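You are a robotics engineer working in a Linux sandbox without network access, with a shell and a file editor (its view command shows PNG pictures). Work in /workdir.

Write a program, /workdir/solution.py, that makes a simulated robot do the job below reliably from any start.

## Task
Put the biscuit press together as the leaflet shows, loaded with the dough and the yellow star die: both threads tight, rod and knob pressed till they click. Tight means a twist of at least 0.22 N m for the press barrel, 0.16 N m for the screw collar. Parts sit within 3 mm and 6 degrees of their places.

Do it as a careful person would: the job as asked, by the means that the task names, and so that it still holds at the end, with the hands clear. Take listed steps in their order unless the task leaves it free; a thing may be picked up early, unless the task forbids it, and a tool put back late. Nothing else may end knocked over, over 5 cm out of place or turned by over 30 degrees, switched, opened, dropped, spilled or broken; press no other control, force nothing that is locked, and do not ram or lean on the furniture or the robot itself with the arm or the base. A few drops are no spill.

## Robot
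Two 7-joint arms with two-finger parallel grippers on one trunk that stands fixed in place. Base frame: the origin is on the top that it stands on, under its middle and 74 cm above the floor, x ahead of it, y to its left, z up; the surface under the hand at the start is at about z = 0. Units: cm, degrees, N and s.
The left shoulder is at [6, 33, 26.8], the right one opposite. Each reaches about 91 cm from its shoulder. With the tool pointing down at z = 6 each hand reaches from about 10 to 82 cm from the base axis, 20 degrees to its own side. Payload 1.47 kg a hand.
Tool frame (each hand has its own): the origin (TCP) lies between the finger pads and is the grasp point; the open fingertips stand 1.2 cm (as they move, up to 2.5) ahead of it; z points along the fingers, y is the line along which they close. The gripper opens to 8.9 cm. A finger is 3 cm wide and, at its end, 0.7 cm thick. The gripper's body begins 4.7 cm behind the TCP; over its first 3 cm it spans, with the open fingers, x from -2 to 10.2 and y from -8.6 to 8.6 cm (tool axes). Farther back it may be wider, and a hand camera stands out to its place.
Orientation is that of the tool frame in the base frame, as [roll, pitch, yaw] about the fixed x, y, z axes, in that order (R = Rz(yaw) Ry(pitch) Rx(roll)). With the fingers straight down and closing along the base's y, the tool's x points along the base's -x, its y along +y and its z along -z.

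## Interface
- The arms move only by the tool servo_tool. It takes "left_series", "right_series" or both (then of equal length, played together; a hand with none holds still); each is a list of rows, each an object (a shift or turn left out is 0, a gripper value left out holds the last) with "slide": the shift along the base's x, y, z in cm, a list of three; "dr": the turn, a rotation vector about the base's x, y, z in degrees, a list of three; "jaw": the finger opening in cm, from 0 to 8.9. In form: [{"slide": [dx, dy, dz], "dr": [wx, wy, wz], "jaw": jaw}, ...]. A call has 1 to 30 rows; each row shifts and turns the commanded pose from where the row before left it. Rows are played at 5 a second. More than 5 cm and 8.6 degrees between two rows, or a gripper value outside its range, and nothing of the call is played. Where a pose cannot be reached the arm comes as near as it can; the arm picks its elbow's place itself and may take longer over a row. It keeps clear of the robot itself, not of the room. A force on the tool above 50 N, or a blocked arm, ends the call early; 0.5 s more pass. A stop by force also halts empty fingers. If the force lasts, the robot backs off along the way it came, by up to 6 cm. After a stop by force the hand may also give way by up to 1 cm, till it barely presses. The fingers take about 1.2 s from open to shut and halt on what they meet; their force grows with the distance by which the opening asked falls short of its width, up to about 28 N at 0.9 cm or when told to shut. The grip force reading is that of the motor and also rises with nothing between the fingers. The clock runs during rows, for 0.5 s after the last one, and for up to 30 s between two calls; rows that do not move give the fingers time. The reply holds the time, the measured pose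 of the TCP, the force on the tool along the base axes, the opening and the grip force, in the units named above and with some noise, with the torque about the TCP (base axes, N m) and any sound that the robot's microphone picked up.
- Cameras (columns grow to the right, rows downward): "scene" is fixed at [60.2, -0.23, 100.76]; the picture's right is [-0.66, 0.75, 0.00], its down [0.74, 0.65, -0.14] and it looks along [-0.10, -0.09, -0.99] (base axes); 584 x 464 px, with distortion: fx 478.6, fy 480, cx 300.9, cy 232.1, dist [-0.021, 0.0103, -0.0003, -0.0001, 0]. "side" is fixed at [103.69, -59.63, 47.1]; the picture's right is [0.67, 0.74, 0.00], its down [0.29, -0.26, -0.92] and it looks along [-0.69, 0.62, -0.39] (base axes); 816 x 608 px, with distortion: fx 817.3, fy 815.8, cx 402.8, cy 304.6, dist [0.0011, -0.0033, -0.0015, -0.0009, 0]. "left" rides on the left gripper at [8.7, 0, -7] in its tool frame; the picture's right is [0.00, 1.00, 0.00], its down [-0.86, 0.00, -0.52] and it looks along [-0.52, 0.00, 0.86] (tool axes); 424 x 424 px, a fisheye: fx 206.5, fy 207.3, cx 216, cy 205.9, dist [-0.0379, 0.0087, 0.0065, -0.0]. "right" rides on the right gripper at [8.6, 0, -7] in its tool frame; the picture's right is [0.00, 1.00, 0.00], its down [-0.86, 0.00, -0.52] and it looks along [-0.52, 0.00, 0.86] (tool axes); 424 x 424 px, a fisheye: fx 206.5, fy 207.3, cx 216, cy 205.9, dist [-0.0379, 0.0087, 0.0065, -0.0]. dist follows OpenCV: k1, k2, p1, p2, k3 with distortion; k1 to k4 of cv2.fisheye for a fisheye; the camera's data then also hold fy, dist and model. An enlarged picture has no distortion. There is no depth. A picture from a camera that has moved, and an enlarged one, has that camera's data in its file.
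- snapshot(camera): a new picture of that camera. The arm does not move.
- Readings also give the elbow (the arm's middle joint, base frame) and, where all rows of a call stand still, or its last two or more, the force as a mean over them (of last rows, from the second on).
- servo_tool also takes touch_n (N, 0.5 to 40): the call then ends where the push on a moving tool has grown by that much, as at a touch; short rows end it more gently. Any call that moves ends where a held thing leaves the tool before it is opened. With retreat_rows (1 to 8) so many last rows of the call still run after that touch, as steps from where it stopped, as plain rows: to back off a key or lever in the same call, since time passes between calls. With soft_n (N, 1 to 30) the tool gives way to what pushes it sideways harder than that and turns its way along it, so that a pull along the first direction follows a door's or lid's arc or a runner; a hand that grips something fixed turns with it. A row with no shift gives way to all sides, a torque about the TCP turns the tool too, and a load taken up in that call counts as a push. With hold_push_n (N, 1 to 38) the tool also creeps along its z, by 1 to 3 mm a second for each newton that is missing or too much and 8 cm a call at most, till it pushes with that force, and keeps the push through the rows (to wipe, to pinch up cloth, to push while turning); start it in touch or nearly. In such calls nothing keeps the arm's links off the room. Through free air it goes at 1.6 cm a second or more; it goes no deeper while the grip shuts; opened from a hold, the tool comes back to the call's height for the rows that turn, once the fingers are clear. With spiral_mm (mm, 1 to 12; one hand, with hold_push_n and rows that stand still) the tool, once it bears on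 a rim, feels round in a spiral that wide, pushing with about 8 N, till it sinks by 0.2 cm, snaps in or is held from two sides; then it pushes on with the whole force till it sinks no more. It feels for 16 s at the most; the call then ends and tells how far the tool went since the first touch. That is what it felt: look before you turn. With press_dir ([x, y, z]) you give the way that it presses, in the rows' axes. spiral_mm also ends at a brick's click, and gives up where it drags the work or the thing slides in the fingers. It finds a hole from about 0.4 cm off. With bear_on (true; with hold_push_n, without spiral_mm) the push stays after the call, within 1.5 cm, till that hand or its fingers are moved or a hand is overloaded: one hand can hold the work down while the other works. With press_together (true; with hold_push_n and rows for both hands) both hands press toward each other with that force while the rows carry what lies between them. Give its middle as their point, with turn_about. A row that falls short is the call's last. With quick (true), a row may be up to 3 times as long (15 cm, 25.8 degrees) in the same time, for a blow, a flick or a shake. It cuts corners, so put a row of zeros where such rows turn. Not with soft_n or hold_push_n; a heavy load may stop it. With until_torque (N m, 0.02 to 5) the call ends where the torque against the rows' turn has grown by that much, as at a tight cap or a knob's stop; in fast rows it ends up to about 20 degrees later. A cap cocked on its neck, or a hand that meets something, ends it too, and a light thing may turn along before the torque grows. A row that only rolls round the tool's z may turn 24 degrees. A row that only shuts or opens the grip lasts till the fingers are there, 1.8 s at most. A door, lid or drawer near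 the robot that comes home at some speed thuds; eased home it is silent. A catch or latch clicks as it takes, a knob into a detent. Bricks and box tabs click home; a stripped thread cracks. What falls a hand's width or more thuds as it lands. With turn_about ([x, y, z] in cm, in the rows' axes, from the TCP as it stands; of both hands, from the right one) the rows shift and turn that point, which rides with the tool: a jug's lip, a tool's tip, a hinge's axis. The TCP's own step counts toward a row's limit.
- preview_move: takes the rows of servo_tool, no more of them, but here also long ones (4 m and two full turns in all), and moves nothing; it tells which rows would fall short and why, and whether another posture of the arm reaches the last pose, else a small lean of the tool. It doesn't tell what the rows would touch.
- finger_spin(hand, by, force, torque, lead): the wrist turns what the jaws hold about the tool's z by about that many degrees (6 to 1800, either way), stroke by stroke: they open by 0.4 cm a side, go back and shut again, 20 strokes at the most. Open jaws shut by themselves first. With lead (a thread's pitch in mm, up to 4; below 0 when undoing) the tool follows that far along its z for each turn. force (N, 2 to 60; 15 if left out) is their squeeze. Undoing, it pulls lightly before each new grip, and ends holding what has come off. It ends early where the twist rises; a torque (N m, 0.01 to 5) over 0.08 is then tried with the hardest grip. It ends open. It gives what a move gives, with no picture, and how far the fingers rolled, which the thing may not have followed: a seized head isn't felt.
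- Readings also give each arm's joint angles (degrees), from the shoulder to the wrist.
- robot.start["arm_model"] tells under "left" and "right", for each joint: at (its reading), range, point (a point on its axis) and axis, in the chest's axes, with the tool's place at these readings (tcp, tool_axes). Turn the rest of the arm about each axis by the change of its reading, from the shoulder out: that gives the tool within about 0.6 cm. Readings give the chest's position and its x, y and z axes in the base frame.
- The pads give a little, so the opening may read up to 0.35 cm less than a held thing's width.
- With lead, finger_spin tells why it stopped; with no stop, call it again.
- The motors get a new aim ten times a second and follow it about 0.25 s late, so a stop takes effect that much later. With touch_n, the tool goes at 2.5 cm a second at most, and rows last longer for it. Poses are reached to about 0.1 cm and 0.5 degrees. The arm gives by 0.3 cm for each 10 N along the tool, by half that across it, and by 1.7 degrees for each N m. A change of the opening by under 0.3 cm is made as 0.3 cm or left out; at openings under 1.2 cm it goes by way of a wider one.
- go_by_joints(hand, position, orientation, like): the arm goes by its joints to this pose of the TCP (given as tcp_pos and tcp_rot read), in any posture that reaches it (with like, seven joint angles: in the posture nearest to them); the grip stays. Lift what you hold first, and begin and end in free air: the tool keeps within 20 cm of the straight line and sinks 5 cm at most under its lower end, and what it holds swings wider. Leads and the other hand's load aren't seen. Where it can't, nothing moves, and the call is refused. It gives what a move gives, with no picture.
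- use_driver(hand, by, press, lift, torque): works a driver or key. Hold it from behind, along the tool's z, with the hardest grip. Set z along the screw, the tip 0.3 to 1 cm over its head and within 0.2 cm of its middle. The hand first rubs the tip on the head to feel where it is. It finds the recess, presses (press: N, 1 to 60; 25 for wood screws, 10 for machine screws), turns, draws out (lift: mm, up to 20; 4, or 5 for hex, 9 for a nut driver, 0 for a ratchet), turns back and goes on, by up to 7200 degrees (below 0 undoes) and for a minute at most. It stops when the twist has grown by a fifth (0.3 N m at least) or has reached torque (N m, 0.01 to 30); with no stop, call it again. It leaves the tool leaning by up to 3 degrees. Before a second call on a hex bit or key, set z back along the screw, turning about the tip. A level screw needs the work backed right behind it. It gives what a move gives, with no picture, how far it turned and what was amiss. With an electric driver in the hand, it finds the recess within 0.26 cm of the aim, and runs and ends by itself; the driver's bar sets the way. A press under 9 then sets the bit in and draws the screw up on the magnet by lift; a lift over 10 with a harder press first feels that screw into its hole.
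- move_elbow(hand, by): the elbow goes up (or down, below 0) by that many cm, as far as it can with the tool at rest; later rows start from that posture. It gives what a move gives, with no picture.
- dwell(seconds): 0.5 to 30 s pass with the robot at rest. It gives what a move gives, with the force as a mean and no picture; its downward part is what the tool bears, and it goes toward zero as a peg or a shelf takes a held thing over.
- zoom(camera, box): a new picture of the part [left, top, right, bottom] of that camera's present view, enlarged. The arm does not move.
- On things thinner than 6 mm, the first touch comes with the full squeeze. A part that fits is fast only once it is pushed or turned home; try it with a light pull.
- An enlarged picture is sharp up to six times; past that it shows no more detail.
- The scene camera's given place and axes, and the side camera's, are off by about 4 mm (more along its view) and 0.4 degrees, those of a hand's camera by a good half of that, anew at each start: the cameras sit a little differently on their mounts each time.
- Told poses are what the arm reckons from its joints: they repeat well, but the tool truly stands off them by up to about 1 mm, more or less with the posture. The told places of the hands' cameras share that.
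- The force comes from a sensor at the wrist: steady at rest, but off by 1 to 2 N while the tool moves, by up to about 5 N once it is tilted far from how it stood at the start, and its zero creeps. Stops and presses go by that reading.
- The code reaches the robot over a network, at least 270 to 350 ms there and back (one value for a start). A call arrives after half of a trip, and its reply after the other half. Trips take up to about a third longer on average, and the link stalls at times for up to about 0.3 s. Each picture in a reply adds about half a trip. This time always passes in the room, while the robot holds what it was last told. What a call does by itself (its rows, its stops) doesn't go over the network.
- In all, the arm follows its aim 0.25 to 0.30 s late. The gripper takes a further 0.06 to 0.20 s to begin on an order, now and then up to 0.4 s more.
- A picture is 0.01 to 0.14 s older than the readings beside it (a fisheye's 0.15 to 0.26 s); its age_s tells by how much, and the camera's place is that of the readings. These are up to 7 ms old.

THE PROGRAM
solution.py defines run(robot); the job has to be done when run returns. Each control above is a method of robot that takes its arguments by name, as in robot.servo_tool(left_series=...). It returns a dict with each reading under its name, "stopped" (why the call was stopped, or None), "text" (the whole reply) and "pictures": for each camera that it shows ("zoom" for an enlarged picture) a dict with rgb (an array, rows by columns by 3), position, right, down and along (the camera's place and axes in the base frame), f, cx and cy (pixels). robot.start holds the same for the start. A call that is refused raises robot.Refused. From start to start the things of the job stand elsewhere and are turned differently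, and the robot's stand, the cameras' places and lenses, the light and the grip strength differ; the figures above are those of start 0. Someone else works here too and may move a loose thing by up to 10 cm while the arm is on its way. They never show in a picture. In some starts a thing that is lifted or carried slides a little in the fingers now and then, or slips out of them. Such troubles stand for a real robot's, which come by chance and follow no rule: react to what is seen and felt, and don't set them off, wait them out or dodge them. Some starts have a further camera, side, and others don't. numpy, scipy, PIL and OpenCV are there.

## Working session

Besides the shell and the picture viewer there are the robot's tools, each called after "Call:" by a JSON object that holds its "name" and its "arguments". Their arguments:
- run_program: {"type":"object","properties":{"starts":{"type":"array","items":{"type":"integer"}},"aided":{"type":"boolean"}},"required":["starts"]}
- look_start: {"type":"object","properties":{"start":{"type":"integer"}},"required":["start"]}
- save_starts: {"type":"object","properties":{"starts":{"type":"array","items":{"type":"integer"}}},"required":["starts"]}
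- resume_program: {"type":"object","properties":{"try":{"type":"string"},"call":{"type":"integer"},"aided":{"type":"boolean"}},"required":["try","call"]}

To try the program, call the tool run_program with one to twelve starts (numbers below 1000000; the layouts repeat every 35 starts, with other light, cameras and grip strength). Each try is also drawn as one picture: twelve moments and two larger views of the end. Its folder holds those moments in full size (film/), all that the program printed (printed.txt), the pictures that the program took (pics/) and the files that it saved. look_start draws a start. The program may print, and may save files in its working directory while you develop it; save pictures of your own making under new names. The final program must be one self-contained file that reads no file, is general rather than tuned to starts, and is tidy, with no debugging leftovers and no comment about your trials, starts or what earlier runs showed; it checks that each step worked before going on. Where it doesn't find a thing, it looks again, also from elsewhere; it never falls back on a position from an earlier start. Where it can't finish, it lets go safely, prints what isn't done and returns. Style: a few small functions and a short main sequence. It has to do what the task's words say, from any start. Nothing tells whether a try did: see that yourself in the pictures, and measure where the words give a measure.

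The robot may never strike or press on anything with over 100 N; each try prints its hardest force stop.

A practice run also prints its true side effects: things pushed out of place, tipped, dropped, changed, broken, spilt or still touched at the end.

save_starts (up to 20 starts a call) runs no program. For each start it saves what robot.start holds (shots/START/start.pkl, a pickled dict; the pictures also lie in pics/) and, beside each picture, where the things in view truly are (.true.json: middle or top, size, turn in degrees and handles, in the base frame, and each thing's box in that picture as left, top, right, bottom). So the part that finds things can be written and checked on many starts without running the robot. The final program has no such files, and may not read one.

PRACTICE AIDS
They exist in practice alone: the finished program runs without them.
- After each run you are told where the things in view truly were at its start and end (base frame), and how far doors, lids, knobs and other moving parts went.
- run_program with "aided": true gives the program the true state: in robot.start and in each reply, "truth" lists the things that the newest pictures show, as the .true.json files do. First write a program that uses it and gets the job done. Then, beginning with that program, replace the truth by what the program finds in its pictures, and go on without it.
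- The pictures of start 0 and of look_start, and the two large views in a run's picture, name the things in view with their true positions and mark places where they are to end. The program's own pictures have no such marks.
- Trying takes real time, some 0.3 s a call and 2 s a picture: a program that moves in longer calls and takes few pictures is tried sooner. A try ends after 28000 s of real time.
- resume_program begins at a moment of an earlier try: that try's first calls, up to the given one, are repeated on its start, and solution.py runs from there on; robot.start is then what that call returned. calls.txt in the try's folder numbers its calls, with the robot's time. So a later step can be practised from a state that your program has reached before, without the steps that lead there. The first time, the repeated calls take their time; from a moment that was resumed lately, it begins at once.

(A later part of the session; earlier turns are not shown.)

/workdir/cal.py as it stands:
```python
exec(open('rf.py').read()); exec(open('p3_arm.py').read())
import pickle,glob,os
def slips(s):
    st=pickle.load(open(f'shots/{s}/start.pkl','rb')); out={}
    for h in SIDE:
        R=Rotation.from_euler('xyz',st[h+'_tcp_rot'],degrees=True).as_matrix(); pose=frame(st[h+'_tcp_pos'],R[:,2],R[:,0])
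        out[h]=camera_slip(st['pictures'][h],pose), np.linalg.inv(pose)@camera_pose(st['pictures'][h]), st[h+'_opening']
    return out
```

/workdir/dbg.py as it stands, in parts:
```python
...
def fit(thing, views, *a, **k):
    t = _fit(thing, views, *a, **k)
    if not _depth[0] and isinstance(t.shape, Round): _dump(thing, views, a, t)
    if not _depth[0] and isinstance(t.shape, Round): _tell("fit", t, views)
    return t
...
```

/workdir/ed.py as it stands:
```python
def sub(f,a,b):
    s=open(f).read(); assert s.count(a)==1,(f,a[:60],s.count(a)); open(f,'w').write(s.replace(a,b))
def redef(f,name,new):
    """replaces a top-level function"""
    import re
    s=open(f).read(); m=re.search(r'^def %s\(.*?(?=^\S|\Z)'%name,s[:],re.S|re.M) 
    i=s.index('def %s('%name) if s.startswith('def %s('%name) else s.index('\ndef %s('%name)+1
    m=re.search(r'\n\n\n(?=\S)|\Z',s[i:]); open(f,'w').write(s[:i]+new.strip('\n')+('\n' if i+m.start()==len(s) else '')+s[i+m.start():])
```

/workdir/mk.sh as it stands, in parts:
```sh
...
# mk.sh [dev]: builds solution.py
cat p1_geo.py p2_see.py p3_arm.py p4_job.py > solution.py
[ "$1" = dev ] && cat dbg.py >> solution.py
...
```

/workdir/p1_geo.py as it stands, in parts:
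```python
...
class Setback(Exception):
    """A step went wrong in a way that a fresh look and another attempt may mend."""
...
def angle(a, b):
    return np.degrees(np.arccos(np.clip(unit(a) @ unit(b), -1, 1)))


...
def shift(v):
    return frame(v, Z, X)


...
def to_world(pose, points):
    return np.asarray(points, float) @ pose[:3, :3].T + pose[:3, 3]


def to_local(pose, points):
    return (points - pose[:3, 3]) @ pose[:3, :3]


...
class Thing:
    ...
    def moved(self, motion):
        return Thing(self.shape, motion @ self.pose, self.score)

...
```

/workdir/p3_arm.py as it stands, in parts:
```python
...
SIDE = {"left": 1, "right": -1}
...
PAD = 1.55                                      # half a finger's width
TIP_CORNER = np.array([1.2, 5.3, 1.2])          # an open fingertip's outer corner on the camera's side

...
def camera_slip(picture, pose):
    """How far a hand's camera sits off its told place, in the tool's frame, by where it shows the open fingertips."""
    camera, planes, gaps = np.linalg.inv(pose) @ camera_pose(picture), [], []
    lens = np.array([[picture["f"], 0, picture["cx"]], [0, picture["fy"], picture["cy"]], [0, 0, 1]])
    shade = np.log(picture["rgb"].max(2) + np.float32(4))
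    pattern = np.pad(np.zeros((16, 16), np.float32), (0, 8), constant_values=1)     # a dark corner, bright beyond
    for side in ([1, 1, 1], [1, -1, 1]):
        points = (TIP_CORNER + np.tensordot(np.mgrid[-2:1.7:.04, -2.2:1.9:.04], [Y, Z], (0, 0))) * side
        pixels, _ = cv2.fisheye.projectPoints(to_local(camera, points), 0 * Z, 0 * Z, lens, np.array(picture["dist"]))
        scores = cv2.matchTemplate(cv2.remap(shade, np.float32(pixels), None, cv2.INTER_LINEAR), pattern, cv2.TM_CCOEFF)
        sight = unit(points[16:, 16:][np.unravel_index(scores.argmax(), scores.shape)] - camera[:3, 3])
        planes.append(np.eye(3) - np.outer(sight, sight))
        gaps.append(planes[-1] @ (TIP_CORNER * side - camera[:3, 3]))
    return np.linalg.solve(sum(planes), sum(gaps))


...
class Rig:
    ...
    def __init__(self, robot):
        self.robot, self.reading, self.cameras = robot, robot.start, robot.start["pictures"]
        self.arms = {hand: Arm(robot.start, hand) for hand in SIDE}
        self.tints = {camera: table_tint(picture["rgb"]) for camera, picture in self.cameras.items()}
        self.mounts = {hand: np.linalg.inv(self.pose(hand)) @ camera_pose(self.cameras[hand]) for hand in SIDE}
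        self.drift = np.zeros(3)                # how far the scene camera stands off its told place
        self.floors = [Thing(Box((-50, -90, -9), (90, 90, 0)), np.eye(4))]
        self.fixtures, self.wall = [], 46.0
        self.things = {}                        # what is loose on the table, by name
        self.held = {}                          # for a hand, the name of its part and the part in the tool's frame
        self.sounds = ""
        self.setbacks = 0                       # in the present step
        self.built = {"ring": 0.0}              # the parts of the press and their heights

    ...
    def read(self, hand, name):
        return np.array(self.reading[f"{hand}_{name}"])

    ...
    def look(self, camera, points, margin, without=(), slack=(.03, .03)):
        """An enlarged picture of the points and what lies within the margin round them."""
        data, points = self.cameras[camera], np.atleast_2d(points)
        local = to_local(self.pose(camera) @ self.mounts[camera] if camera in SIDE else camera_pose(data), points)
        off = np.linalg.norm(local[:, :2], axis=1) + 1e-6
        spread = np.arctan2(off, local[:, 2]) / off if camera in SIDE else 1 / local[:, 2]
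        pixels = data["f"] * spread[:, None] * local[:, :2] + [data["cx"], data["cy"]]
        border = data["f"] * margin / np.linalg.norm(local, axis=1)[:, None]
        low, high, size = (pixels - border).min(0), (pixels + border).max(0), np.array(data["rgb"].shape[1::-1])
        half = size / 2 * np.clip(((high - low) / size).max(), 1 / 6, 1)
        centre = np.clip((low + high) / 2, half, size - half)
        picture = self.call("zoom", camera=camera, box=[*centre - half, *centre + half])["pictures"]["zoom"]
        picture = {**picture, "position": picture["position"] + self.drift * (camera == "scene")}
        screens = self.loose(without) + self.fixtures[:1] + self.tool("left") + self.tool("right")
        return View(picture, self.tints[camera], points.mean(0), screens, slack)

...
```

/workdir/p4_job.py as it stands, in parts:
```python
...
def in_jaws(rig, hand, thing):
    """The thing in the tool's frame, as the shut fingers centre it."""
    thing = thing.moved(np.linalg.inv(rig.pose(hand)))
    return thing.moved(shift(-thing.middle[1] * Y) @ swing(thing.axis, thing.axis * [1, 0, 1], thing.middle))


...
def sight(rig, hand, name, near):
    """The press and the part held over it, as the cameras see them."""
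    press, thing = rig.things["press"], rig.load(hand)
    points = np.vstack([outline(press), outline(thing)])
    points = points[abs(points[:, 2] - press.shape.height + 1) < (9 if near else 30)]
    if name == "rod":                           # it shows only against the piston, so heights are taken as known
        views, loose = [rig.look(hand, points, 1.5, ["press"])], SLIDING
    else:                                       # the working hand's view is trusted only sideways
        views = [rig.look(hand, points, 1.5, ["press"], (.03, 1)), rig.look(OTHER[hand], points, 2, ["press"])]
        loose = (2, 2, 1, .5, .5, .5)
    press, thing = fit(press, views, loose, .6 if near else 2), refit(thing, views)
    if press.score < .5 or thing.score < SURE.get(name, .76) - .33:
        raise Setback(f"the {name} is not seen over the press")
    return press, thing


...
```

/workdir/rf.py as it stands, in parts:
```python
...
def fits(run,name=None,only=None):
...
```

```bash
cd /workdir && cat > /tmp/c.py <<'E'
from ed import *
sub('p3_arm.py','np.array([1.2, 5.3, 1.2])  ','np.array([1.4, 5.3, 1.11]) ')
sub('p3_arm.py','''    return np.linalg.solve(sum(planes), sum(gaps))
''','''    slip = np.linalg.solve(sum(planes), sum(gaps))
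    return slip * (np.linalg.norm(slip) < 1.3)  # more than that, and something else was taken for a finger
''')
sub('p3_arm.py','''        self.drift = np.zeros(3) ''','''        self.slips = {hand: camera_slip(self.cameras[hand], self.pose(hand)) for hand in SIDE}
        self.drift = np.zeros(3) ''')
sub('p3_arm.py','''        picture = {**picture, "position": picture["position"] + self.drift * (camera == "scene")}
''','''        slip = self.pose(camera)[:3, :3] @ self.slips[camera] if camera in SIDE else self.drift * (camera == "scene")
        picture = {**picture, "position": picture["position"] + slip}
''')
sub('p4_job.py','''        raise Setback(f"the {name} is not seen over the press")
    return press, thing
''','''        raise Setback(f"the {name} is not seen over the press")
    return press, in_jaws(rig, hand, thing).moved(rig.pose(hand)) if name == "rod" else thing
''')
E
python3 - < /tmp/c.py; cat > /tmp/c.py <<'E'
exec(open('cal.py').read())
for d in sorted(glob.glob('runs/02[2-7]*')+glob.glob('runs/03[0-3]*')+['runs/049_start22']):
    run=d.split('/')[1]; s=int(run.split('start')[1])
    if not os.path.exists(f'shots/{s}') or not os.path.exists(d+'/fits.pkl'): continue
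    sl=slips(s)
    rs=[r for r in fits(run,'rod') if len(r['views'])==1 and r['thing'].foot[2]>13 and angle(r['thing'].axis,Z)<10][:2]
    out=[]
    for r in rs:
        pr=next(fits(run,'press',[r['n']]))
        v=r['views'][0]; h=v.tag.split('_')[1]
        pose=min((x.pose for x in v.screens if isinstance(x.shape,Box)),key=lambda p:np.linalg.norm(to_world(p,[8.5,0,-7])-v.eye))
        v.eye=v.eye+pose[:3,:3]@sl[h][0]
        p=fit(pr['thing'],[v],*pr['args'])
        tr=r['truth']
        loc=lambda x: to_local(pose,np.array(x))
        t0=r['thing'].moved(shift(-loc(r['thing'].foot)[1]*pose[:3,1]))
        t=fit(t0,[v],*r['args'])
        line=f"start {loc(t0.foot)} fit {loc(t.foot)[:2]} sc {t.score:.2f}"
        if 'rod' in tr: line+=f" true {loc(np.array(tr['rod']['centre'])-5.25*Z)} press err {((p.foot-tr['piston']['centre'])@pose[:3,:3])[:2]}"
        print(run,r['n'],line)
E
python3 - < /tmp/c.py | sed 's/  */ /g'
```

```text
022_start17 306 start [-0.02 -0. 6.23] fit [0.01 0.04] sc 0.66 true [0.18 0.02 6.18] press err [-0.07 0.04]
022_start17 308 start [-0.12 -0. 6.23] fit [0.08 0.09] sc 0.62 true [0.25 0.03 6.28] press err [-0.04 0.03]
022_start18 284 start [0.05 0. 6.34] fit [-0.14 0.02] sc 0.64 true [-0.23 -0.06 6.29] press err [-0.01 0.15]
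022_start18 286 start [-0.09 -0. 6.34] fit [-0.31 0.04] sc 0.61 true [-0.26 -0.05 6.39] press err [0.01 0.14]
022_start36 347 start [-0.04 0. 6.36] fit [-0.1 0.08] sc 0.67 true [0.49 0.07 6.29] press err [-0.15 0.01]
022_start36 349 start [-0.1 0. 6.36] fit [-0.05 0.07] sc 0.56 true [ 0.46 -0.04 6.34] press err [-0.09 0.01]
022_start39 388 start [0.06 0. 6.29] fit [-0.01 0.07] sc 0.62 true [ 0.05 -0.06 6.2 ] press err [0.08 0.06]
022_start39 390 start [-0.05 0. 6.29] fit [-0.15 0.07] sc 0.51 true [ 0.03 -0.1 6.21] press err [0.08 0.07]
022_start8 316 start [ 0.04 -0. 6.36] fit [ 0.03 -0.02] sc 0.62 true [0.06 0.02 6.33] press err [-0. -0.13]
022_start8 318 start [-0.03 0. 6.36] fit [-0.05 0.1 ] sc 0.39 true [0.07 0.14 6.4 ] press err [-0.01 -0.08]
027_start10 327 start [0.02 0. 6.39] fit [0.06 0. ] sc 0.66 true [ 0.05 -0.06 6.37] press err [-0.13 -0.04]
027_start10 329 start [0.12 0. 6.39] fit [-0.02 -0.02] sc 0.58 true [-0. -0.08 6.35] press err [-0.1 0. ]
027_start19 304 start [0.03 0. 6.19] fit [-0.17 0.04] sc 0.64 true [-0.05 -0.14 6.15] press err [-0.01 0.09]
027_start19 306 start [-0.1 -0. 6.19] fit [-0.19 0.09] sc 0.57 true [-0.07 -0.11 6.19] press err [-0.01 0.12]
027_start36 356 start [ 0.03 -0. 6.34] fit [0.12 0.04] sc 0.67 true [0.47 0. 6.27] press err [-0.15 0.04]
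027_start36 358 start [ 0.02 -0. 6.34] fit [0.02 0.08] sc 0.53 true [ 0.41 -0.01 6.36] press err [-0.12 0.09]
027_start7 285 start [-0.01 0. 6.37] fit [ 0.02 -0.02] sc 0.68 true [0.2 0.03 6.28] press err [-0.06 -0.11]
027_start7 287 start [-0.04 0. 6.37] fit [0.07 0.06] sc 0.42 true [0.17 0.03 6.42] press err [-0.03 -0.04]
030_start11 315 start [ 0.03 -0. 6.36] fit [-0.1 0.01] sc 0.70 true [0.07 0.02 6.27] press err [-0.01 -0.04]
030_start11 317 start [-0.06 0. 6.36] fit [-0.04 -0. ] sc 0.59 true [ 0.11 -0.01 6.4 ] press err [-0.01 -0.02]
030_start14 392 start [0.01 0. 6.35] fit [ 0.06 -0.04] sc 0.67 true [0.13 0.08 6.3 ] press err [-0.06 -0.02]
030_start14 394 start [-0.12 0. 6.35] fit [ 0.03 -0.05] sc 0.66 true [0.14 0.06 6.27] press err [-0.05 -0.02]
030_start15 295 start [-0. 0. 6.33] fit [-0.05 -0.07] sc 0.65 true [-0.05 -0.09 6.38] press err [0.07 0.1 ]
030_start15 297 start [-0.07 0. 6.33] fit [-0.2 0.09] sc 0.64 true [-0.1 -0.01 6.32] press err [0.05 0.13]
030_start16 292 start [0.06 0. 6.34] fit [-0.09 0.05] sc 0.67 true [0.21 0.03 6.26] press err [ 0.06 -0.01]
030_start16 294 start [ 0.02 -0. 6.34] fit [0.1 0.08] sc 0.51 true [0.18 0.11 6.32] press err [0.05 0.07]
031_start13 289 start [-0.03 -0. 6.32] fit [-0.12 -0.12] sc 0.62 true [-0.02 -0.11 6.18] press err [0.02 0.07]
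031_start13 291 start [-0.21 0. 6.32] fit [-0.04 0.04] sc 0.43 true [ 0.02 -0.03 6.28] press err [0.07 0.14]
033_start106 362 start [-0.03 -0. 6.42] fit [-0.1 0.01] sc 0.69 true [ 0.03 -0.05 6.4 ] press err [-0.06 0.03]
033_start106 364 start [-0.13 -0. 6.42] fit [-0.06 0.1 ] sc 0.65 true [0.02 0.02 6.45] press err [-0.01 0.09]
033_start71 300 start [0.03 0. 6.35] fit [ 0.05 -0.01] sc 0.70 true [0.15 0.03 6.37] press err [ 0.02 -0.03]
033_start71 302 start [-0.01 -0. 6.35] fit [0.02 0.06] sc 0.59 true [0.11 0.06 6.35] press err [-0.03 -0.01]
033_start74 320 start [0.03 0. 6.46] fit [0.09 0.06] sc 0.73 true [ 0.29 -0.03 6.5 ] press err [-0.02 0.07]
033_start74 322 start [-0.09 -0. 6.46] fit [0.16 0.05] sc 0.52 true [ 0.29 -0.08 6.46] press err [-0.01 0.09]
033_start83 298 start [-0. -0. 6.34] fit [-0.15 0.11] sc 0.64 true [-0. 0.07 6.28] press err [-0.13 0.01]
033_start83 300 start [-0.13 0. 6.34] fit [-0.13 0.05] sc 0.39 true [-0. 0.08 6.36] press err [-0.16 0.02]
033_start84 319 start [0.03 0. 6.33] fit [-0.13 -0.09] sc 0.71 true [ 0.09 -0.05 6.36] press err [-0.04 -0.17]
033_start84 321 start [0.03 0. 6.33] fit [-0.01 -0.08] sc 0.64 true [0.12 0.04 6.23] press err [-0.06 -0.15]
049_start22 328 start [-0. -0. 6.3] fit [-0.14 0.05] sc 0.68
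049_start22 330 start [-0.01 -0. 6.3 ] fit [-0.27 -0.02] sc 0.65
```

```bash
cd /workdir && cat mk.sh && wc -l p*.py dbg.py && cat p1_geo.py
```

```text
#!/bin/sh
# mk.sh [dev]: builds solution.py
cat p1_geo.py p2_see.py p3_arm.py p4_job.py > solution.py
[ "$1" = dev ] && cat dbg.py >> solution.py
python3 -m py_compile solution.py
  222 p1_geo.py
  284 p2_see.py
  333 p3_arm.py
  742 p4_job.py
   66 plan.py
   99 dbg.py
 1746 total
"""Assembles the biscuit press. Units are cm, degrees and N; poses are 4 x 4 matrices."""
from collections import namedtuple
from functools import cache
from itertools import pairwise, product

import cv2
import numpy as np
from scipy.spatial.distance import cdist
from scipy.spatial.transform import Rotation

X, Y, Z = np.eye(3)


class Setback(Exception):
    """A step went wrong in a way that a fresh look and another attempt may mend."""


# ---------------------------------------------------------------- geometry

def unit(v):
    return np.asarray(v, float) / np.linalg.norm(v)


def heading(azimuth, tilt=90):
    a, t = np.radians([azimuth, tilt])
    return np.array([np.cos(a) * np.sin(t), np.sin(a) * np.sin(t), np.cos(t)])


def angle(a, b):
    return np.degrees(np.arccos(np.clip(unit(a) @ unit(b), -1, 1)))


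def frame(origin, z=Z, x=(1, 1e-3, 2e-3)):
    y = unit(np.cross(z, x))
    return np.vstack([np.c_[np.cross(y, unit(z)), y, unit(z), origin], [0, 0, 0, 1]])


def shift(v):
    return frame(v, Z, X)


def turn(degrees, about=(0, 0, 0)):
    """Turn by a rotation vector about a point."""
    pose = np.eye(4)
    pose[:3, :3] = Rotation.from_rotvec(degrees, degrees=True).as_matrix()
    pose[:3, 3] = about - pose[:3, :3] @ about
    return pose


def swing(a, b, about):
    """The shortest turn about a point that takes one direction to another."""
    return turn(unit(np.cross(a, b) + 1e-9) * angle(a, b), about)


def turn_between(a, b):
    return Rotation.from_matrix(b[:3, :3] @ a[:3, :3].T).as_rotvec(degrees=True)


def to_world(pose, points):
    return np.asarray(points, float) @ pose[:3, :3].T + pose[:3, 3]


def to_local(pose, points):
    return (points - pose[:3, 3]) @ pose[:3, :3]


class Round:
    """A solid of revolution about z, made of coloured stretches from one (r, z) to the next."""

    def __init__(self, stretches, colours):
        self.stretches, self.colours = np.array(stretches, float), np.array(colours)
        self.corners = np.unique(self.stretches.reshape(-1, 2), axis=0)
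        self.radius, self.height = self.corners.max(0)
        self.middle = Z * self.height / 2
        self.reach = np.hypot(self.radius, self.height / 2)
        self.colour = "red" if "red" in colours else colours[-1]
        self.mark = Z * self.stretches[self.colours == self.colour, :, 1].mean()

    def cast(self, eye, rays):
        """How many ray lengths away each ray meets the surface, and the colour there."""
        start = self.stretches[:, 0]
        dr, dz = (self.stretches[:, 1] - start).T
        dz = np.where(abs(dz) < 1e-3, 1e-3, dz)
        r0, r1 = start[:, 0] + dr / dz * (eye[2] - start[:, 1]), dr / dz * rays[:, 2:]
        a = (rays[:, :2] ** 2).sum(1)[:, None] - r1 ** 2 + 1e-12
        b = (rays[:, :2] @ eye[:2])[:, None] - r0 * r1
        square = b * b - a * (eye[:2] @ eye[:2] - r0 ** 2)
        t = (-b + np.sqrt(abs(square)) * [[[-1]], [[1]]]) / a
        along = (eye[2] + t * rays[:, 2:] - start[:, 1]) / dz
        t = np.where((square > 0) & (t > 0) & (abs(along - .5) <= .5), t, np.inf).min(0)
        return t.min(1), self.colours[t.argmin(1)]

    def edges(self, eye, step):
        """Points and tangents along the rims and the two side contours."""
        points, tangents = [], []
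        for r, z in self.corners[self.corners[:, 0] > 0]:
            a = np.linspace(0, 2 * np.pi, max(10, int(6.3 * r / step)), endpoint=False)
            points.append(np.c_[r * np.cos(a), r * np.sin(a), 0 * a + z])
            tangents.append(np.c_[-np.sin(a), np.cos(a), 0 * a])
        for (r0, z0), (r1, z1) in self.stretches:
            if z1 - z0 < step:
                continue
            graze = (r0 + (r1 - r0) / (z1 - z0) * (eye[2] - z0)) / (np.hypot(*eye[:2]) + 1e-6)
            for side in (-1, 1) if abs(graze) < 1 else ():
                out = heading(np.degrees(np.arctan2(eye[1], eye[0]) + side * np.arccos(graze)))
                line = out * (r1 - r0) + Z * (z1 - z0)
                part = np.arange(step / 2, z1 - z0, step)[:, None] / (z1 - z0)
                points.append(out * r0 + Z * z0 + part * line)
                tangents.append(np.tile(unit(line), (len(part), 1)))
        return np.vstack(points), np.vstack(tangents)

    def distance(self, points):
        """Distance to the outer surface, below 0 inside."""
        r, z = np.hypot(points[:, :1], points[:, 1:2]), points[:, 2:]
        walls = self.stretches[self.stretches[:, 1, 1] > self.stretches[:, 0, 1]]
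        gaps = np.array([r - walls[:, :, 0].mean(1), np.maximum(walls[:, 0, 1] - z, z - walls[:, 1, 1])])
        return (np.linalg.norm(gaps.clip(0), axis=0) + gaps.max(0).clip(None, 0)).min(1)


def lathe(outline, colours):
    return Round(list(zip(outline, outline[1:])), np.resize(colours.split(), len(outline) - 1))


def stack(heights):
    """The named parts on one axis, each at its height."""
    return Round(np.vstack([SHAPES[name].stretches + [0, z] for name, z in heights.items()]),
                 np.concatenate([SHAPES[name].colours for name in heights]))


class Box:
    """A box between two corners."""

    def __init__(self, low, high, colour="board"):
        self.low, self.high = np.sort([low, high], axis=0).astype(float)
        self.colour, self.colours = colour, np.array([colour])
        self.middle = self.mark = (self.low + self.high) / 2
        self.reach = np.linalg.norm(self.high - self.middle)

    def cast(self, eye, rays):
        t = (np.array([self.low, self.high])[:, None] - eye) / (rays + 1e-9)
        near, far = t.min(0).max(1), t.max(0).min(1)
        return np.where((near < far) & (near > 0), near, np.inf), self.colours.repeat(len(rays))

    def edges(self, eye=None, step=1.0):
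        points, tangents = [], []
        for k in range(3):
            lines = [np.linspace(a, b, 2 + (i == k) * int((b - a) / step))
                     for i, (a, b) in enumerate(zip(self.low, self.high))]
            points += product(*lines)
            tangents += [np.eye(3)[k]] * 4 * len(lines[k])
        return np.array(points), np.array(tangents)

    def distance(self, points):
        gaps = np.maximum(self.low - points, points - self.high)
        return np.linalg.norm(gaps.clip(0), axis=1) + gaps.max(1).clip(None, 0)


class Balls:
    """Balls about points."""

    def __init__(self, centres, radii):
        self.centres, self.radii, self.middle = centres, radii, centres.mean(0)
        self.reach = (np.linalg.norm(centres - self.middle, axis=1) + radii).max()

    def cast(self, eye, rays):
        t = rays @ (self.centres - eye).T / (rays ** 2).sum(1)[:, None]
        miss = np.linalg.norm(eye + t[..., None] * rays[:, None] - self.centres, axis=2)
        return np.where((miss < self.radii) & (t > 0), t, np.inf).min(1), None

    def distance(self, points):
        return (cdist(points, self.centres) - self.radii).min(1)


class Thing:
    """A shape at a pose."""

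    def __init__(self, shape, pose, score=0.0):
        self.shape, self.pose, self.score = shape, pose, score
        self.foot, self.axis = pose[:3, 3], pose[:3, 2]
        self.middle = to_world(pose, shape.middle)

    def moved(self, motion):
        return Thing(self.shape, motion @ self.pose, self.score)

    def cast(self, eye, rays):
        return self.shape.cast(to_local(self.pose, eye), rays @ self.pose[:3, :3])

    def distance(self, points):
        return self.shape.distance(to_local(self.pose, points))


# ---------------------------------------------------------------- what there is

DIE = [(0, 0), (2.4, 0), (2.5, .1), (2.5, .6), (2.4, .7), (0, .7)]
SHAPES = {
    "leaflet": Box((-30.5, -21, -.3), (0, 21, 0), "white"),
    "board": Box((-12.5, -9.5, 0), (12.5, 9.5, 1)),
    "peg": lathe([(0, 0), (.45, 0), (.45, 2), (0, 2)], "board"),
    "socket": lathe([(0, 0), (1.4, 0), (1.4, 2.4), (.69, 2.4), (.69, 0)], "board"),
    "die": lathe(DIE, "yellow"),
    "blue die": lathe(DIE, "blue"),
    "pink die": lathe(DIE, "pink"),
    "barrel": lathe([(2.2, 0), (2.5, 0), (2.5, 1.8), (2.5, 8.7), (2.5, 10.5), (2.2, 10.5), (2.2, 8.7),
                     (2.2, 1.8), (2.2, 0)], "white white glass red red red glass white"),
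    "ring": lathe([(2, 0), (3.6, 0), (3.6, .25), (2.9, 1.4), (2.9, 3.4), (2.7, 3.4), (2.55, 3.25),
                   (2.55, 1.4), (2, 1.4), (2, 0)], "red"),
    "collar": lathe([(2.55, 0), (2.9, 0), (2.9, 1.8), (1.2, 1.8), (1.2, 2.5), (.56, 2.5), (.56, 1.4),
                     (2.55, 1.4), (2.55, 0)], "red"),
    "knob": lathe([(.4, 0), (1.05, 0), (1.05, 1.6), (2, 1.6), (2, 2.6), (1.2, 3.1), (0, 3.2), (0, 1.3),
                   (.4, 1.3), (.4, 0)], "red"),
    "piston": lathe([(0, 0), (2.02, 0), (2.15, .13), (2.15, 1.2), (1, 1.2), (1, 3.6), (.72, 3.6),
                     (.52, 3.4), (.52, 2), (0, 2)], "white"),
    "dough": lathe([(0, 0), (1.85, 0), (2.05, .2), (2.05, 6), (1.85, 6.2), (0, 6.2)], "dough"),
    "spring": lathe([(0, 0), (.95, 0), (.95, 5.6), (0, 5.6)], "coil"),
    "rod": lathe([(0, 0), (.5, 0), (.5, 9.2), (.35, 9.2), (.35, 10.5), (0, 10.5)], "any any metal any metal"),
}
# The rod is a mirror: upright it takes the table's colour, lying down it shines but for its flanks.
STANDING_ROD = stack({"socket": 0, "rod": 0})
LYING_ROD = lathe([(0, 0), (.43, 0), (.43, 9.2), (.28, 9.2), (.28, 10.5), (0, 10.5)], "metal")
# The tilts in which a part can come to rest, the likeliest first; all others only stand upright.
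RESTS = {"barrel": (90, 0, 180), "collar": (0, 18, 180, 90), "knob": (0, 180, 60, 90), "piston": (0, 22, 110, 180),
         "dough": (0, 90), "spring": (0, 90), "rod": (0, 90), "die": (0, 90, 20, 55)}
```

```bash
cd /workdir && cat p2_see.py
```

```text
# ---------------------------------------------------------------- seeing

# Each colour is bounded by lines p * violet + q * cool > limit, measured from the table's own tint.
COLOURS = {
    "red": [(1, 0, .35), (0, -1, 0)],
    "pink": [(1, 0, .28), (0, 1, .04), (.8, -1, 0)],
    "blue": [(0, 1, .62)],
    "yellow": [(-1, 0, .3)],
    "dough": [(-3, 0, .15), (1, 0, -.3)],
    "white": [(0, 1, .3), (0, -1, -.62), (-1, 0, -.3)],
    "metal": [(0, 1, .27), (-1, 0, -.35)],
    "coil": [(2, 1, .36), (-1, 0, -.35)],
    "wood": [(0, -1, -.2), (0, 1, -.2), (1, 0, -.12), (-1, 0, -.12)],
    "board": [(0, 2, .15), (0, -1, -.28)],
}
TABLE = np.array([(8, -58, -1), (70, 52, 9)])    # where things may be
WAYS = 8                                        # edge directions told apart
LAYER = {colour: WAYS + k for k, colour in enumerate(COLOURS)}


def chroma(rgb):
    r, g, b = np.log(rgb + 4).transpose(2, 0, 1)
    return np.array([r + b - 2 * g, b - r])


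def table_tint(rgb):
    violet, cool = chroma(cv2.GaussianBlur(rgb.astype(np.float32), (0, 0), 1.5))
    wood = (abs(violet + .13) < .12) & (abs(cool + .5) < .25)
    return np.array([np.median(violet[wood]), np.percentile(cool[wood], 40)])


def colour_map(rgb, tint, name, scale):
    violet, cool = chroma(rgb) - tint[:, None, None]
    margin = np.min([p * violet + q * cool - limit for p, q, limit in COLOURS[name]], axis=0)
    share = (.5 + margin / .16).clip(0, 1).astype(np.float32)
    if name == "coil" and scale > 8:            # grey and finely striped, with the gaps filled in
        disc = cv2.getStructuringElement(cv2.MORPH_ELLIPSE, (int(.7 * scale + 1.5) | 1,) * 2)
        shade = np.log(rgb + 8)
        stripes = np.linalg.norm(shade - cv2.GaussianBlur(shade, (0, 0), max(.06 * scale, 1.2)), axis=2)
        share, stripes = (cv2.morphologyEx(m, cv2.MORPH_CLOSE, disc) for m in (share, stripes))
        share = np.minimum(share, (cv2.morphologyEx(stripes, cv2.MORPH_OPEN, disc) * 14 - .5).clip(0))
    return share


class View:
    """An undistorted picture of what lies round a point, and what hides things in it."""

    def __init__(self, picture, tint, point, screens=(), slack=(.03, .03)):
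        self.axes = np.array([picture["right"], picture["down"], picture["along"]])
        self.eye, self.f = np.array(picture["position"]), picture["f"]
        self.centre = np.array([picture["cx"], picture["cy"]])
        self.screens, self.slack = screens, np.array(slack)
        self.scale = self.f / (self.axes[2] @ (point - self.eye))
        self.rgb = cv2.GaussianBlur(picture["rgb"].astype(np.float32), (0, 0), .7)
        self.shrink = min(1, 10 / self.scale)
        self.coil = colour_map(self.rgb, tint, "coil", self.scale)
        small, coil = (cv2.GaussianBlur(cv2.resize(m, None, fx=self.shrink, fy=self.shrink,
                                                   interpolation=cv2.INTER_AREA), (0, 0), .5)
                       for m in (self.rgb, self.coil))
        gx, gy = (cv2.Sobel(np.log(small + 8), -1, *k) / 8 for k in ((1, 0), (0, 1)))
        ways = [np.linalg.norm(gx * np.cos(a) + gy * np.sin(a), axis=2) for a in np.arange(WAYS) * np.pi / WAYS]
        ways = (ways - .6 * np.roll(ways, WAYS // 2, axis=0)).clip(0) ** 2
        hues = [coil if c == "coil" else colour_map(small, tint, c, 0) for c in COLOURS]
        self.layers = np.array([*(ways / (ways + .035 ** 2)), *hues], np.float32)

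    def pixels(self, points):
        local = (points - self.eye) @ self.axes.T
        return self.f * local[..., :2] / local[..., 2:] + self.centre

    def rays(self, pixels):
        return np.c_[(pixels - self.centre) / self.f, np.ones(len(pixels))] @ self.axes

    def at_height(self, pixels, z):
        rays = self.rays(np.atleast_2d(pixels))
        return self.eye + rays * (z - self.eye[2]) / rays[:, 2:]

    def shows(self, points, screens):
        """Which of the points are in the picture with none of the screens in front of them."""
        pixels = self.pixels(points)
        shown = ((pixels > 2) & (pixels < np.array(self.rgb.shape[1::-1]) - 3)).all(1)
        for thing in screens:
            shown &= thing.cast(self.eye, points - self.eye)[0] > 1 - .06 * self.scale / self.f
        return shown

    def before(self, thing):
        """The other things that may stand in front of this one."""
        sight = unit(thing.middle - self.eye)
        return [other for other in self.screens if other.shape is not thing.shape and
                np.linalg.norm(np.cross(other.middle - self.eye, sight)) < other.shape.reach + thing.shape.reach]

    def table_top(self):
        """The outline, in pixels, of all the wood that the picture shows."""
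        wood = cv2.erode(np.uint8(self.layers[LAYER["wood"]] > .5), np.ones((7, 7)))
        _, labels, stats, _ = cv2.connectedComponentsWithStats(cv2.dilate(wood, np.ones((7, 7))))
        large = np.flatnonzero(stats[:, cv2.CC_STAT_AREA] > wood.sum() / 10)
        pixels = cv2.findNonZero(np.uint8(np.isin(labels, large) & (labels > 0)))
        return np.zeros((1, 2)) if pixels is None else cv2.convexHull(pixels)[:, 0] / self.shrink

    def edges(self, thing, step):
        """The thing's visible edge points, their pixels and the edges' normals in the picture."""
        points, tangents = thing.shape.edges(to_local(thing.pose, self.eye), step)
        points, tangents = to_world(thing.pose, points), tangents @ thing.pose[:3, :3].T
        shown = self.shows(points, [thing, *self.before(thing)])
        pixels = self.pixels(points[shown])
        normals = (self.pixels(points[shown] + .01 * tangents[shown]) - pixels) @ [[0, 1], [-1, 0]]
        return points[shown], pixels, normals / (np.linalg.norm(normals, axis=1)[:, None] + 1e-9)

    def match(self, thing, within=0.0):
        """The thing slid level, by that many cm at most, to where it looks most like the picture."""
        shape, home = thing.shape, self.pixels(thing.middle)
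        _, rim, normals = self.edges(thing, shape.reach / 8)
        way = np.round(np.arctan2(normals[:, 1], normals[:, 0]) * WAYS / np.pi).astype(int) % WAYS
        grid = home + (np.mgrid[-13:14, -13:14].reshape(2, -1).T * shape.reach / 11
                       * self.f / (self.axes[2] @ (thing.middle - self.eye)))
        depth, colour = thing.cast(self.eye, self.rays(grid))
        inside = np.isfinite(depth)
        beside = cv2.dilate(inside.reshape(27, 27).astype(np.uint8), np.ones((3, 3))).ravel() > inside
        depth[~inside] = self.axes[2] @ (thing.middle - self.eye)
        shown = self.shows(self.eye + self.rays(grid) * depth[:, None], self.before(thing))
        tinted = inside & shown & np.isin(colour, list(COLOURS))
        if len(rim) < 8:
            return Thing(shape, thing.pose)
        span = int(within * self.scale * self.shrink)
        steps = np.mgrid[-span:span + 1, -span:span + 1].reshape(2, -1).T

        def mean(layer, pixels, default=0.0):
            u, v = np.round((pixels.T + .5) * self.shrink - .5).astype(int)
            height, width = self.layers.shape[1:]
            index = ((layer * height + v) * width + u)[:, None] + steps @ [1, width]
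            return (self.layers.take(index, mode="clip").sum(0) + 2 * default) / (len(u) + 2)

        hue = (mean(np.array([LAYER[c] for c in colour[tinted]], int), grid[tinted], .7)
               - .6 * mean(LAYER[shape.colour], grid[beside & shown]))
        edge = hue if shape.colour == "coil" else mean(way, rim)
        scores = np.sqrt(edge.clip(0) * hue.clip(0)) * min(1, 2 * shown[inside].mean() if inside.any() else 0)
        best = scores.argmax()
        place = self.at_height(home + steps[best] / self.shrink, thing.middle[2])[0]
        return Thing(shape, shift(place - thing.middle) @ thing.pose, float(scores[best]))

    def misfit(self, thing, within):
        """For each edge point: how far off the picture's edge lies, and how much that counts."""
        points, pixels, normals = self.edges(thing, thing.shape.reach / 20)
        if len(points) == 0:
            return points, pixels, normals, np.zeros(0), np.zeros(0)
        image = 5 * self.coil if thing.shape.colour == "coil" else np.sqrt(self.rgb)
        span = max(within * self.scale, 2.0)
        offsets = np.linspace(-span, span, 21)
        ahead, behind = (cv2.remap(image, np.float32(pixels[:, None] + (offsets + s)[:, None] * normals[:, None]),
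                                   None, cv2.INTER_LINEAR, borderMode=cv2.BORDER_REPLICATE)
                         for s in np.array([1, -1]) * max(span / 10, 1))
        contrast = np.linalg.norm(np.atleast_3d(ahead - behind), axis=2)
        peak = (contrast[:, 1:-1] >= np.maximum(contrast[:, :-2], contrast[:, 2:])) * contrast[:, 1:-1]
        best = (np.sqrt(peak) * np.exp(-(offsets[1:-1] / span) ** 2)).argmax(1)
        before, top, after = (contrast[np.arange(len(best)), best + k] for k in range(3))
        fine = ((after - before) / (2 * (2 * top - before - after) + 1e-6)).clip(-1, 1)
        off, noise = offsets[best + 1] + fine * span / 10, max(span / 3, .7)
        sure = 1 - 1 / (1 + (peak.max(1).clip(None, top) / .5) ** 2)
        return points, pixels, normals, off, np.sqrt(sure / (noise ** 2 + off ** 2) * min(1, 100 / len(off)))

    def offset(self, thing, within):
        """Like misfit, for the thing as a whole."""
        found, home = self.match(thing, within), self.pixels(thing.middle)
        weight = np.full(2, found.score * 10 / self.scale)
        return np.tile(thing.middle, (2, 1)), np.tile(home, (2, 1)), np.eye(2), self.pixels(found.middle) - home, weight


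def fit(thing, views, loose=(1, 1, 1, 15, 15, 15), within=.5):
    """The thing shifted and turned so that its edges lie on those of all the views.

    Each view may be off sideways, downward and in scale by its own slack.
    """
    sigma = np.r_[loose, np.ravel([[*view.slack, .015] for view in views])]
    state, first = np.zeros(len(sigma)), thing
    for span in [None, *np.geomspace(max(.4, thing.shape.reach / 14), .08, 8)]:
        rows, gaps = [np.diag(1 / sigma)], [-state / sigma]
        for k, view in enumerate(views):
            own = slice(6 + 3 * k, 9 + 3 * k)
            slips = np.c_[view.axes[:2].T, view.eye - thing.middle]
            seen = thing.moved(shift(slips @ state[own]))
            points, pixels, normals, off, weight = view.misfit(seen, span) if span else view.offset(seen, within)
            pull = np.c_[normals * view.f, -((pixels - view.centre) * normals).sum(1)] @ view.axes
            pull /= (points - view.eye) @ view.axes[2:].T
            row = np.zeros((len(points), len(sigma)))
            row[:, :6], row[:, own] = np.c_[pull, np.radians(np.cross(points - seen.middle, pull))], pull @ slips
            rows.append(row * weight[:, None])
            gaps.append(off * weight)
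        state += np.linalg.lstsq(np.vstack(rows), np.concatenate(gaps), rcond=None)[0]
        thing = first.moved(shift(state[:3]) @ turn(state[3:6], first.middle))
    thing.score = np.mean([view.match(thing.moved(shift(slip[:2] @ view.axes[:2])), .11).score
                           for view, slip in zip(views, state[6:].reshape(-1, 3))])
    return thing


def polish(thing, view, pivots, steps=(8, 4)):
    """The thing swung about its middle, and slid a little, for as long as it matches better."""
    thing = view.match(thing, .5)
    for step in steps:
        for _ in range(4):
            best = max((view.match(thing.moved(turn(sign * step * pivot, thing.middle)), .4)
                        for pivot in pivots for sign in (-1, 1)), key=score)
            if best.score < thing.score + .005:
                break
            thing = best
    return thing


def score(thing):
    return thing.score


def outline(thing, step=.7):
    return to_world(thing.pose, thing.shape.edges(9 * X, step)[0])


def end_for_end(thing):
    return thing.moved(turn(180 * thing.pose[:3, 0], thing.middle))


def rest_poses(name, shape, tilt):
    """The thing at that tilt, turned every way, at the height where it is likely to rest."""
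    if name == "leaflet":
        return [Thing(shape, turn(a * Z) @ turn(60.5 * Y)) for a in range(-9, 10, 3)]
    if name == "board":
        return [Thing(shape, turn(a * Z)) for a in range(-28, 29, 4)]
    if name == "rod" and tilt == 0:
        return [Thing(STANDING_ROD, shift(Z))]
    shape = LYING_ROD if name == "rod" else shape
    floors = {"press": [0], "die": [.5] if tilt else [2, .5], "blue die": [2], "pink die": [2]}.get(name, [.5])
    things = [Thing(shape, frame(0 * Z, heading(a, tilt))) for a in range(0, 360, 15 if tilt % 180 else 360)]
    return [thing.moved(shift(Z * (floor - outline(thing)[:, 2].min()))) for thing, floor in product(things, floors)]


def blobs(view, shape, count, screens=()):
    """The points on the table where the shape's colour gathers most, in patches of about its size."""
    share = view.layers[LAYER[shape.colour]]
    pixels = (np.mgrid[:share.shape[0], :share.shape[1]][::-1].reshape(2, -1).T + .5) / view.shrink - .5
    places = view.at_height(pixels, 2.0)
    top = cv2.fillConvexPoly(np.zeros(share.shape), np.int32(view.table_top() * view.shrink), 1).ravel()
    within = top * ((places > TABLE[0]) & (places < TABLE[1])).all(1)
    size = getattr(shape, "radius", shape.reach / 1.5) * view.scale * view.shrink
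    share = (cv2.GaussianBlur(share * within.reshape(share.shape), (0, 0), .6 * size, borderType=cv2.BORDER_CONSTANT)
             - isinstance(shape, Round) * cv2.GaussianBlur(share, (0, 0), 2 * size))
    peaks = np.flatnonzero((share == cv2.dilate(share, np.ones((int(size) + 2,) * 2))) & (share > .08))
    places = places[peaks[np.argsort(-share.flat[peaks])]]
    return places[view.shows(view.at_height(view.pixels(places), 0), screens)][:count]


def search(poses, view, point, within):
    """The best match among the poses, each with its colour about where the point is seen."""
    pixel, marks = view.pixels(point), [to_world(thing.pose, thing.shape.mark) for thing in poses]
    return max((view.match(thing.moved(shift(view.at_height(pixel, mark[2])[0] - mark)), within)
                for thing, mark in zip(poses, marks)), key=score)


def recognise(name, shape, views, point, within=2.5):
    """The thing with its colour near that point, resting in the way that fits the views best."""
    view, tilts, fits = views[-1], RESTS.get(name, (0,)), []
    found = [search(rest_poses(name, shape, tilt), view, point, within) for tilt in tilts]
    for rank, (thing, tilt) in enumerate(zip(found, tilts)):
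        if thing.score < max(map(score, found)) - .25:
            continue
        sway = .01, .01, .01
        if thing.shape is LYING_ROD:            # its thin end shows best in the first view, which is the steepest
            thing = max((polish(way, views[0], [Z], (8, 4, 2)) for way in (thing, end_for_end(thing))), key=score)
            sway = .5, .5, 3
        elif tilt % 180:
            thing, sway = polish(thing, view, [Z, unit(np.cross(Z, thing.axis))]), (8, 8, 8)
        elif name == "die" and len(views) > 1:  # it may lean a little, which takes two views to tell
            sway = 12, 12, .01
            thing = fit(thing, views, (1, 1, .7, *sway))
        fits.append((fit(thing, views, (1, 1, .7, *sway)), .03 * rank + .03 * (rank > 1)))
    return max(fits, key=lambda found: found[0].score - found[1])[0]


def find_flat(name, view):
    """Fits of the leaflet or a board, one for each patch of its colour, the best first."""
    shape, found = SHAPES[name], []
    for point in blobs(view, shape, 3):
        best = max((search(rest_poses(name, shape, 0), view, point + np.r_[step, 0] * shape.reach / 3,
                           1 + shape.reach / 4) for step in product((-1, 0, 1), repeat=2)), key=score)
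        found.append(fit(polish(best, view, [Z], (1,)), [view], (2, 2, .01, .01, .01, 3)))
    return sorted(found, key=score, reverse=True)
```

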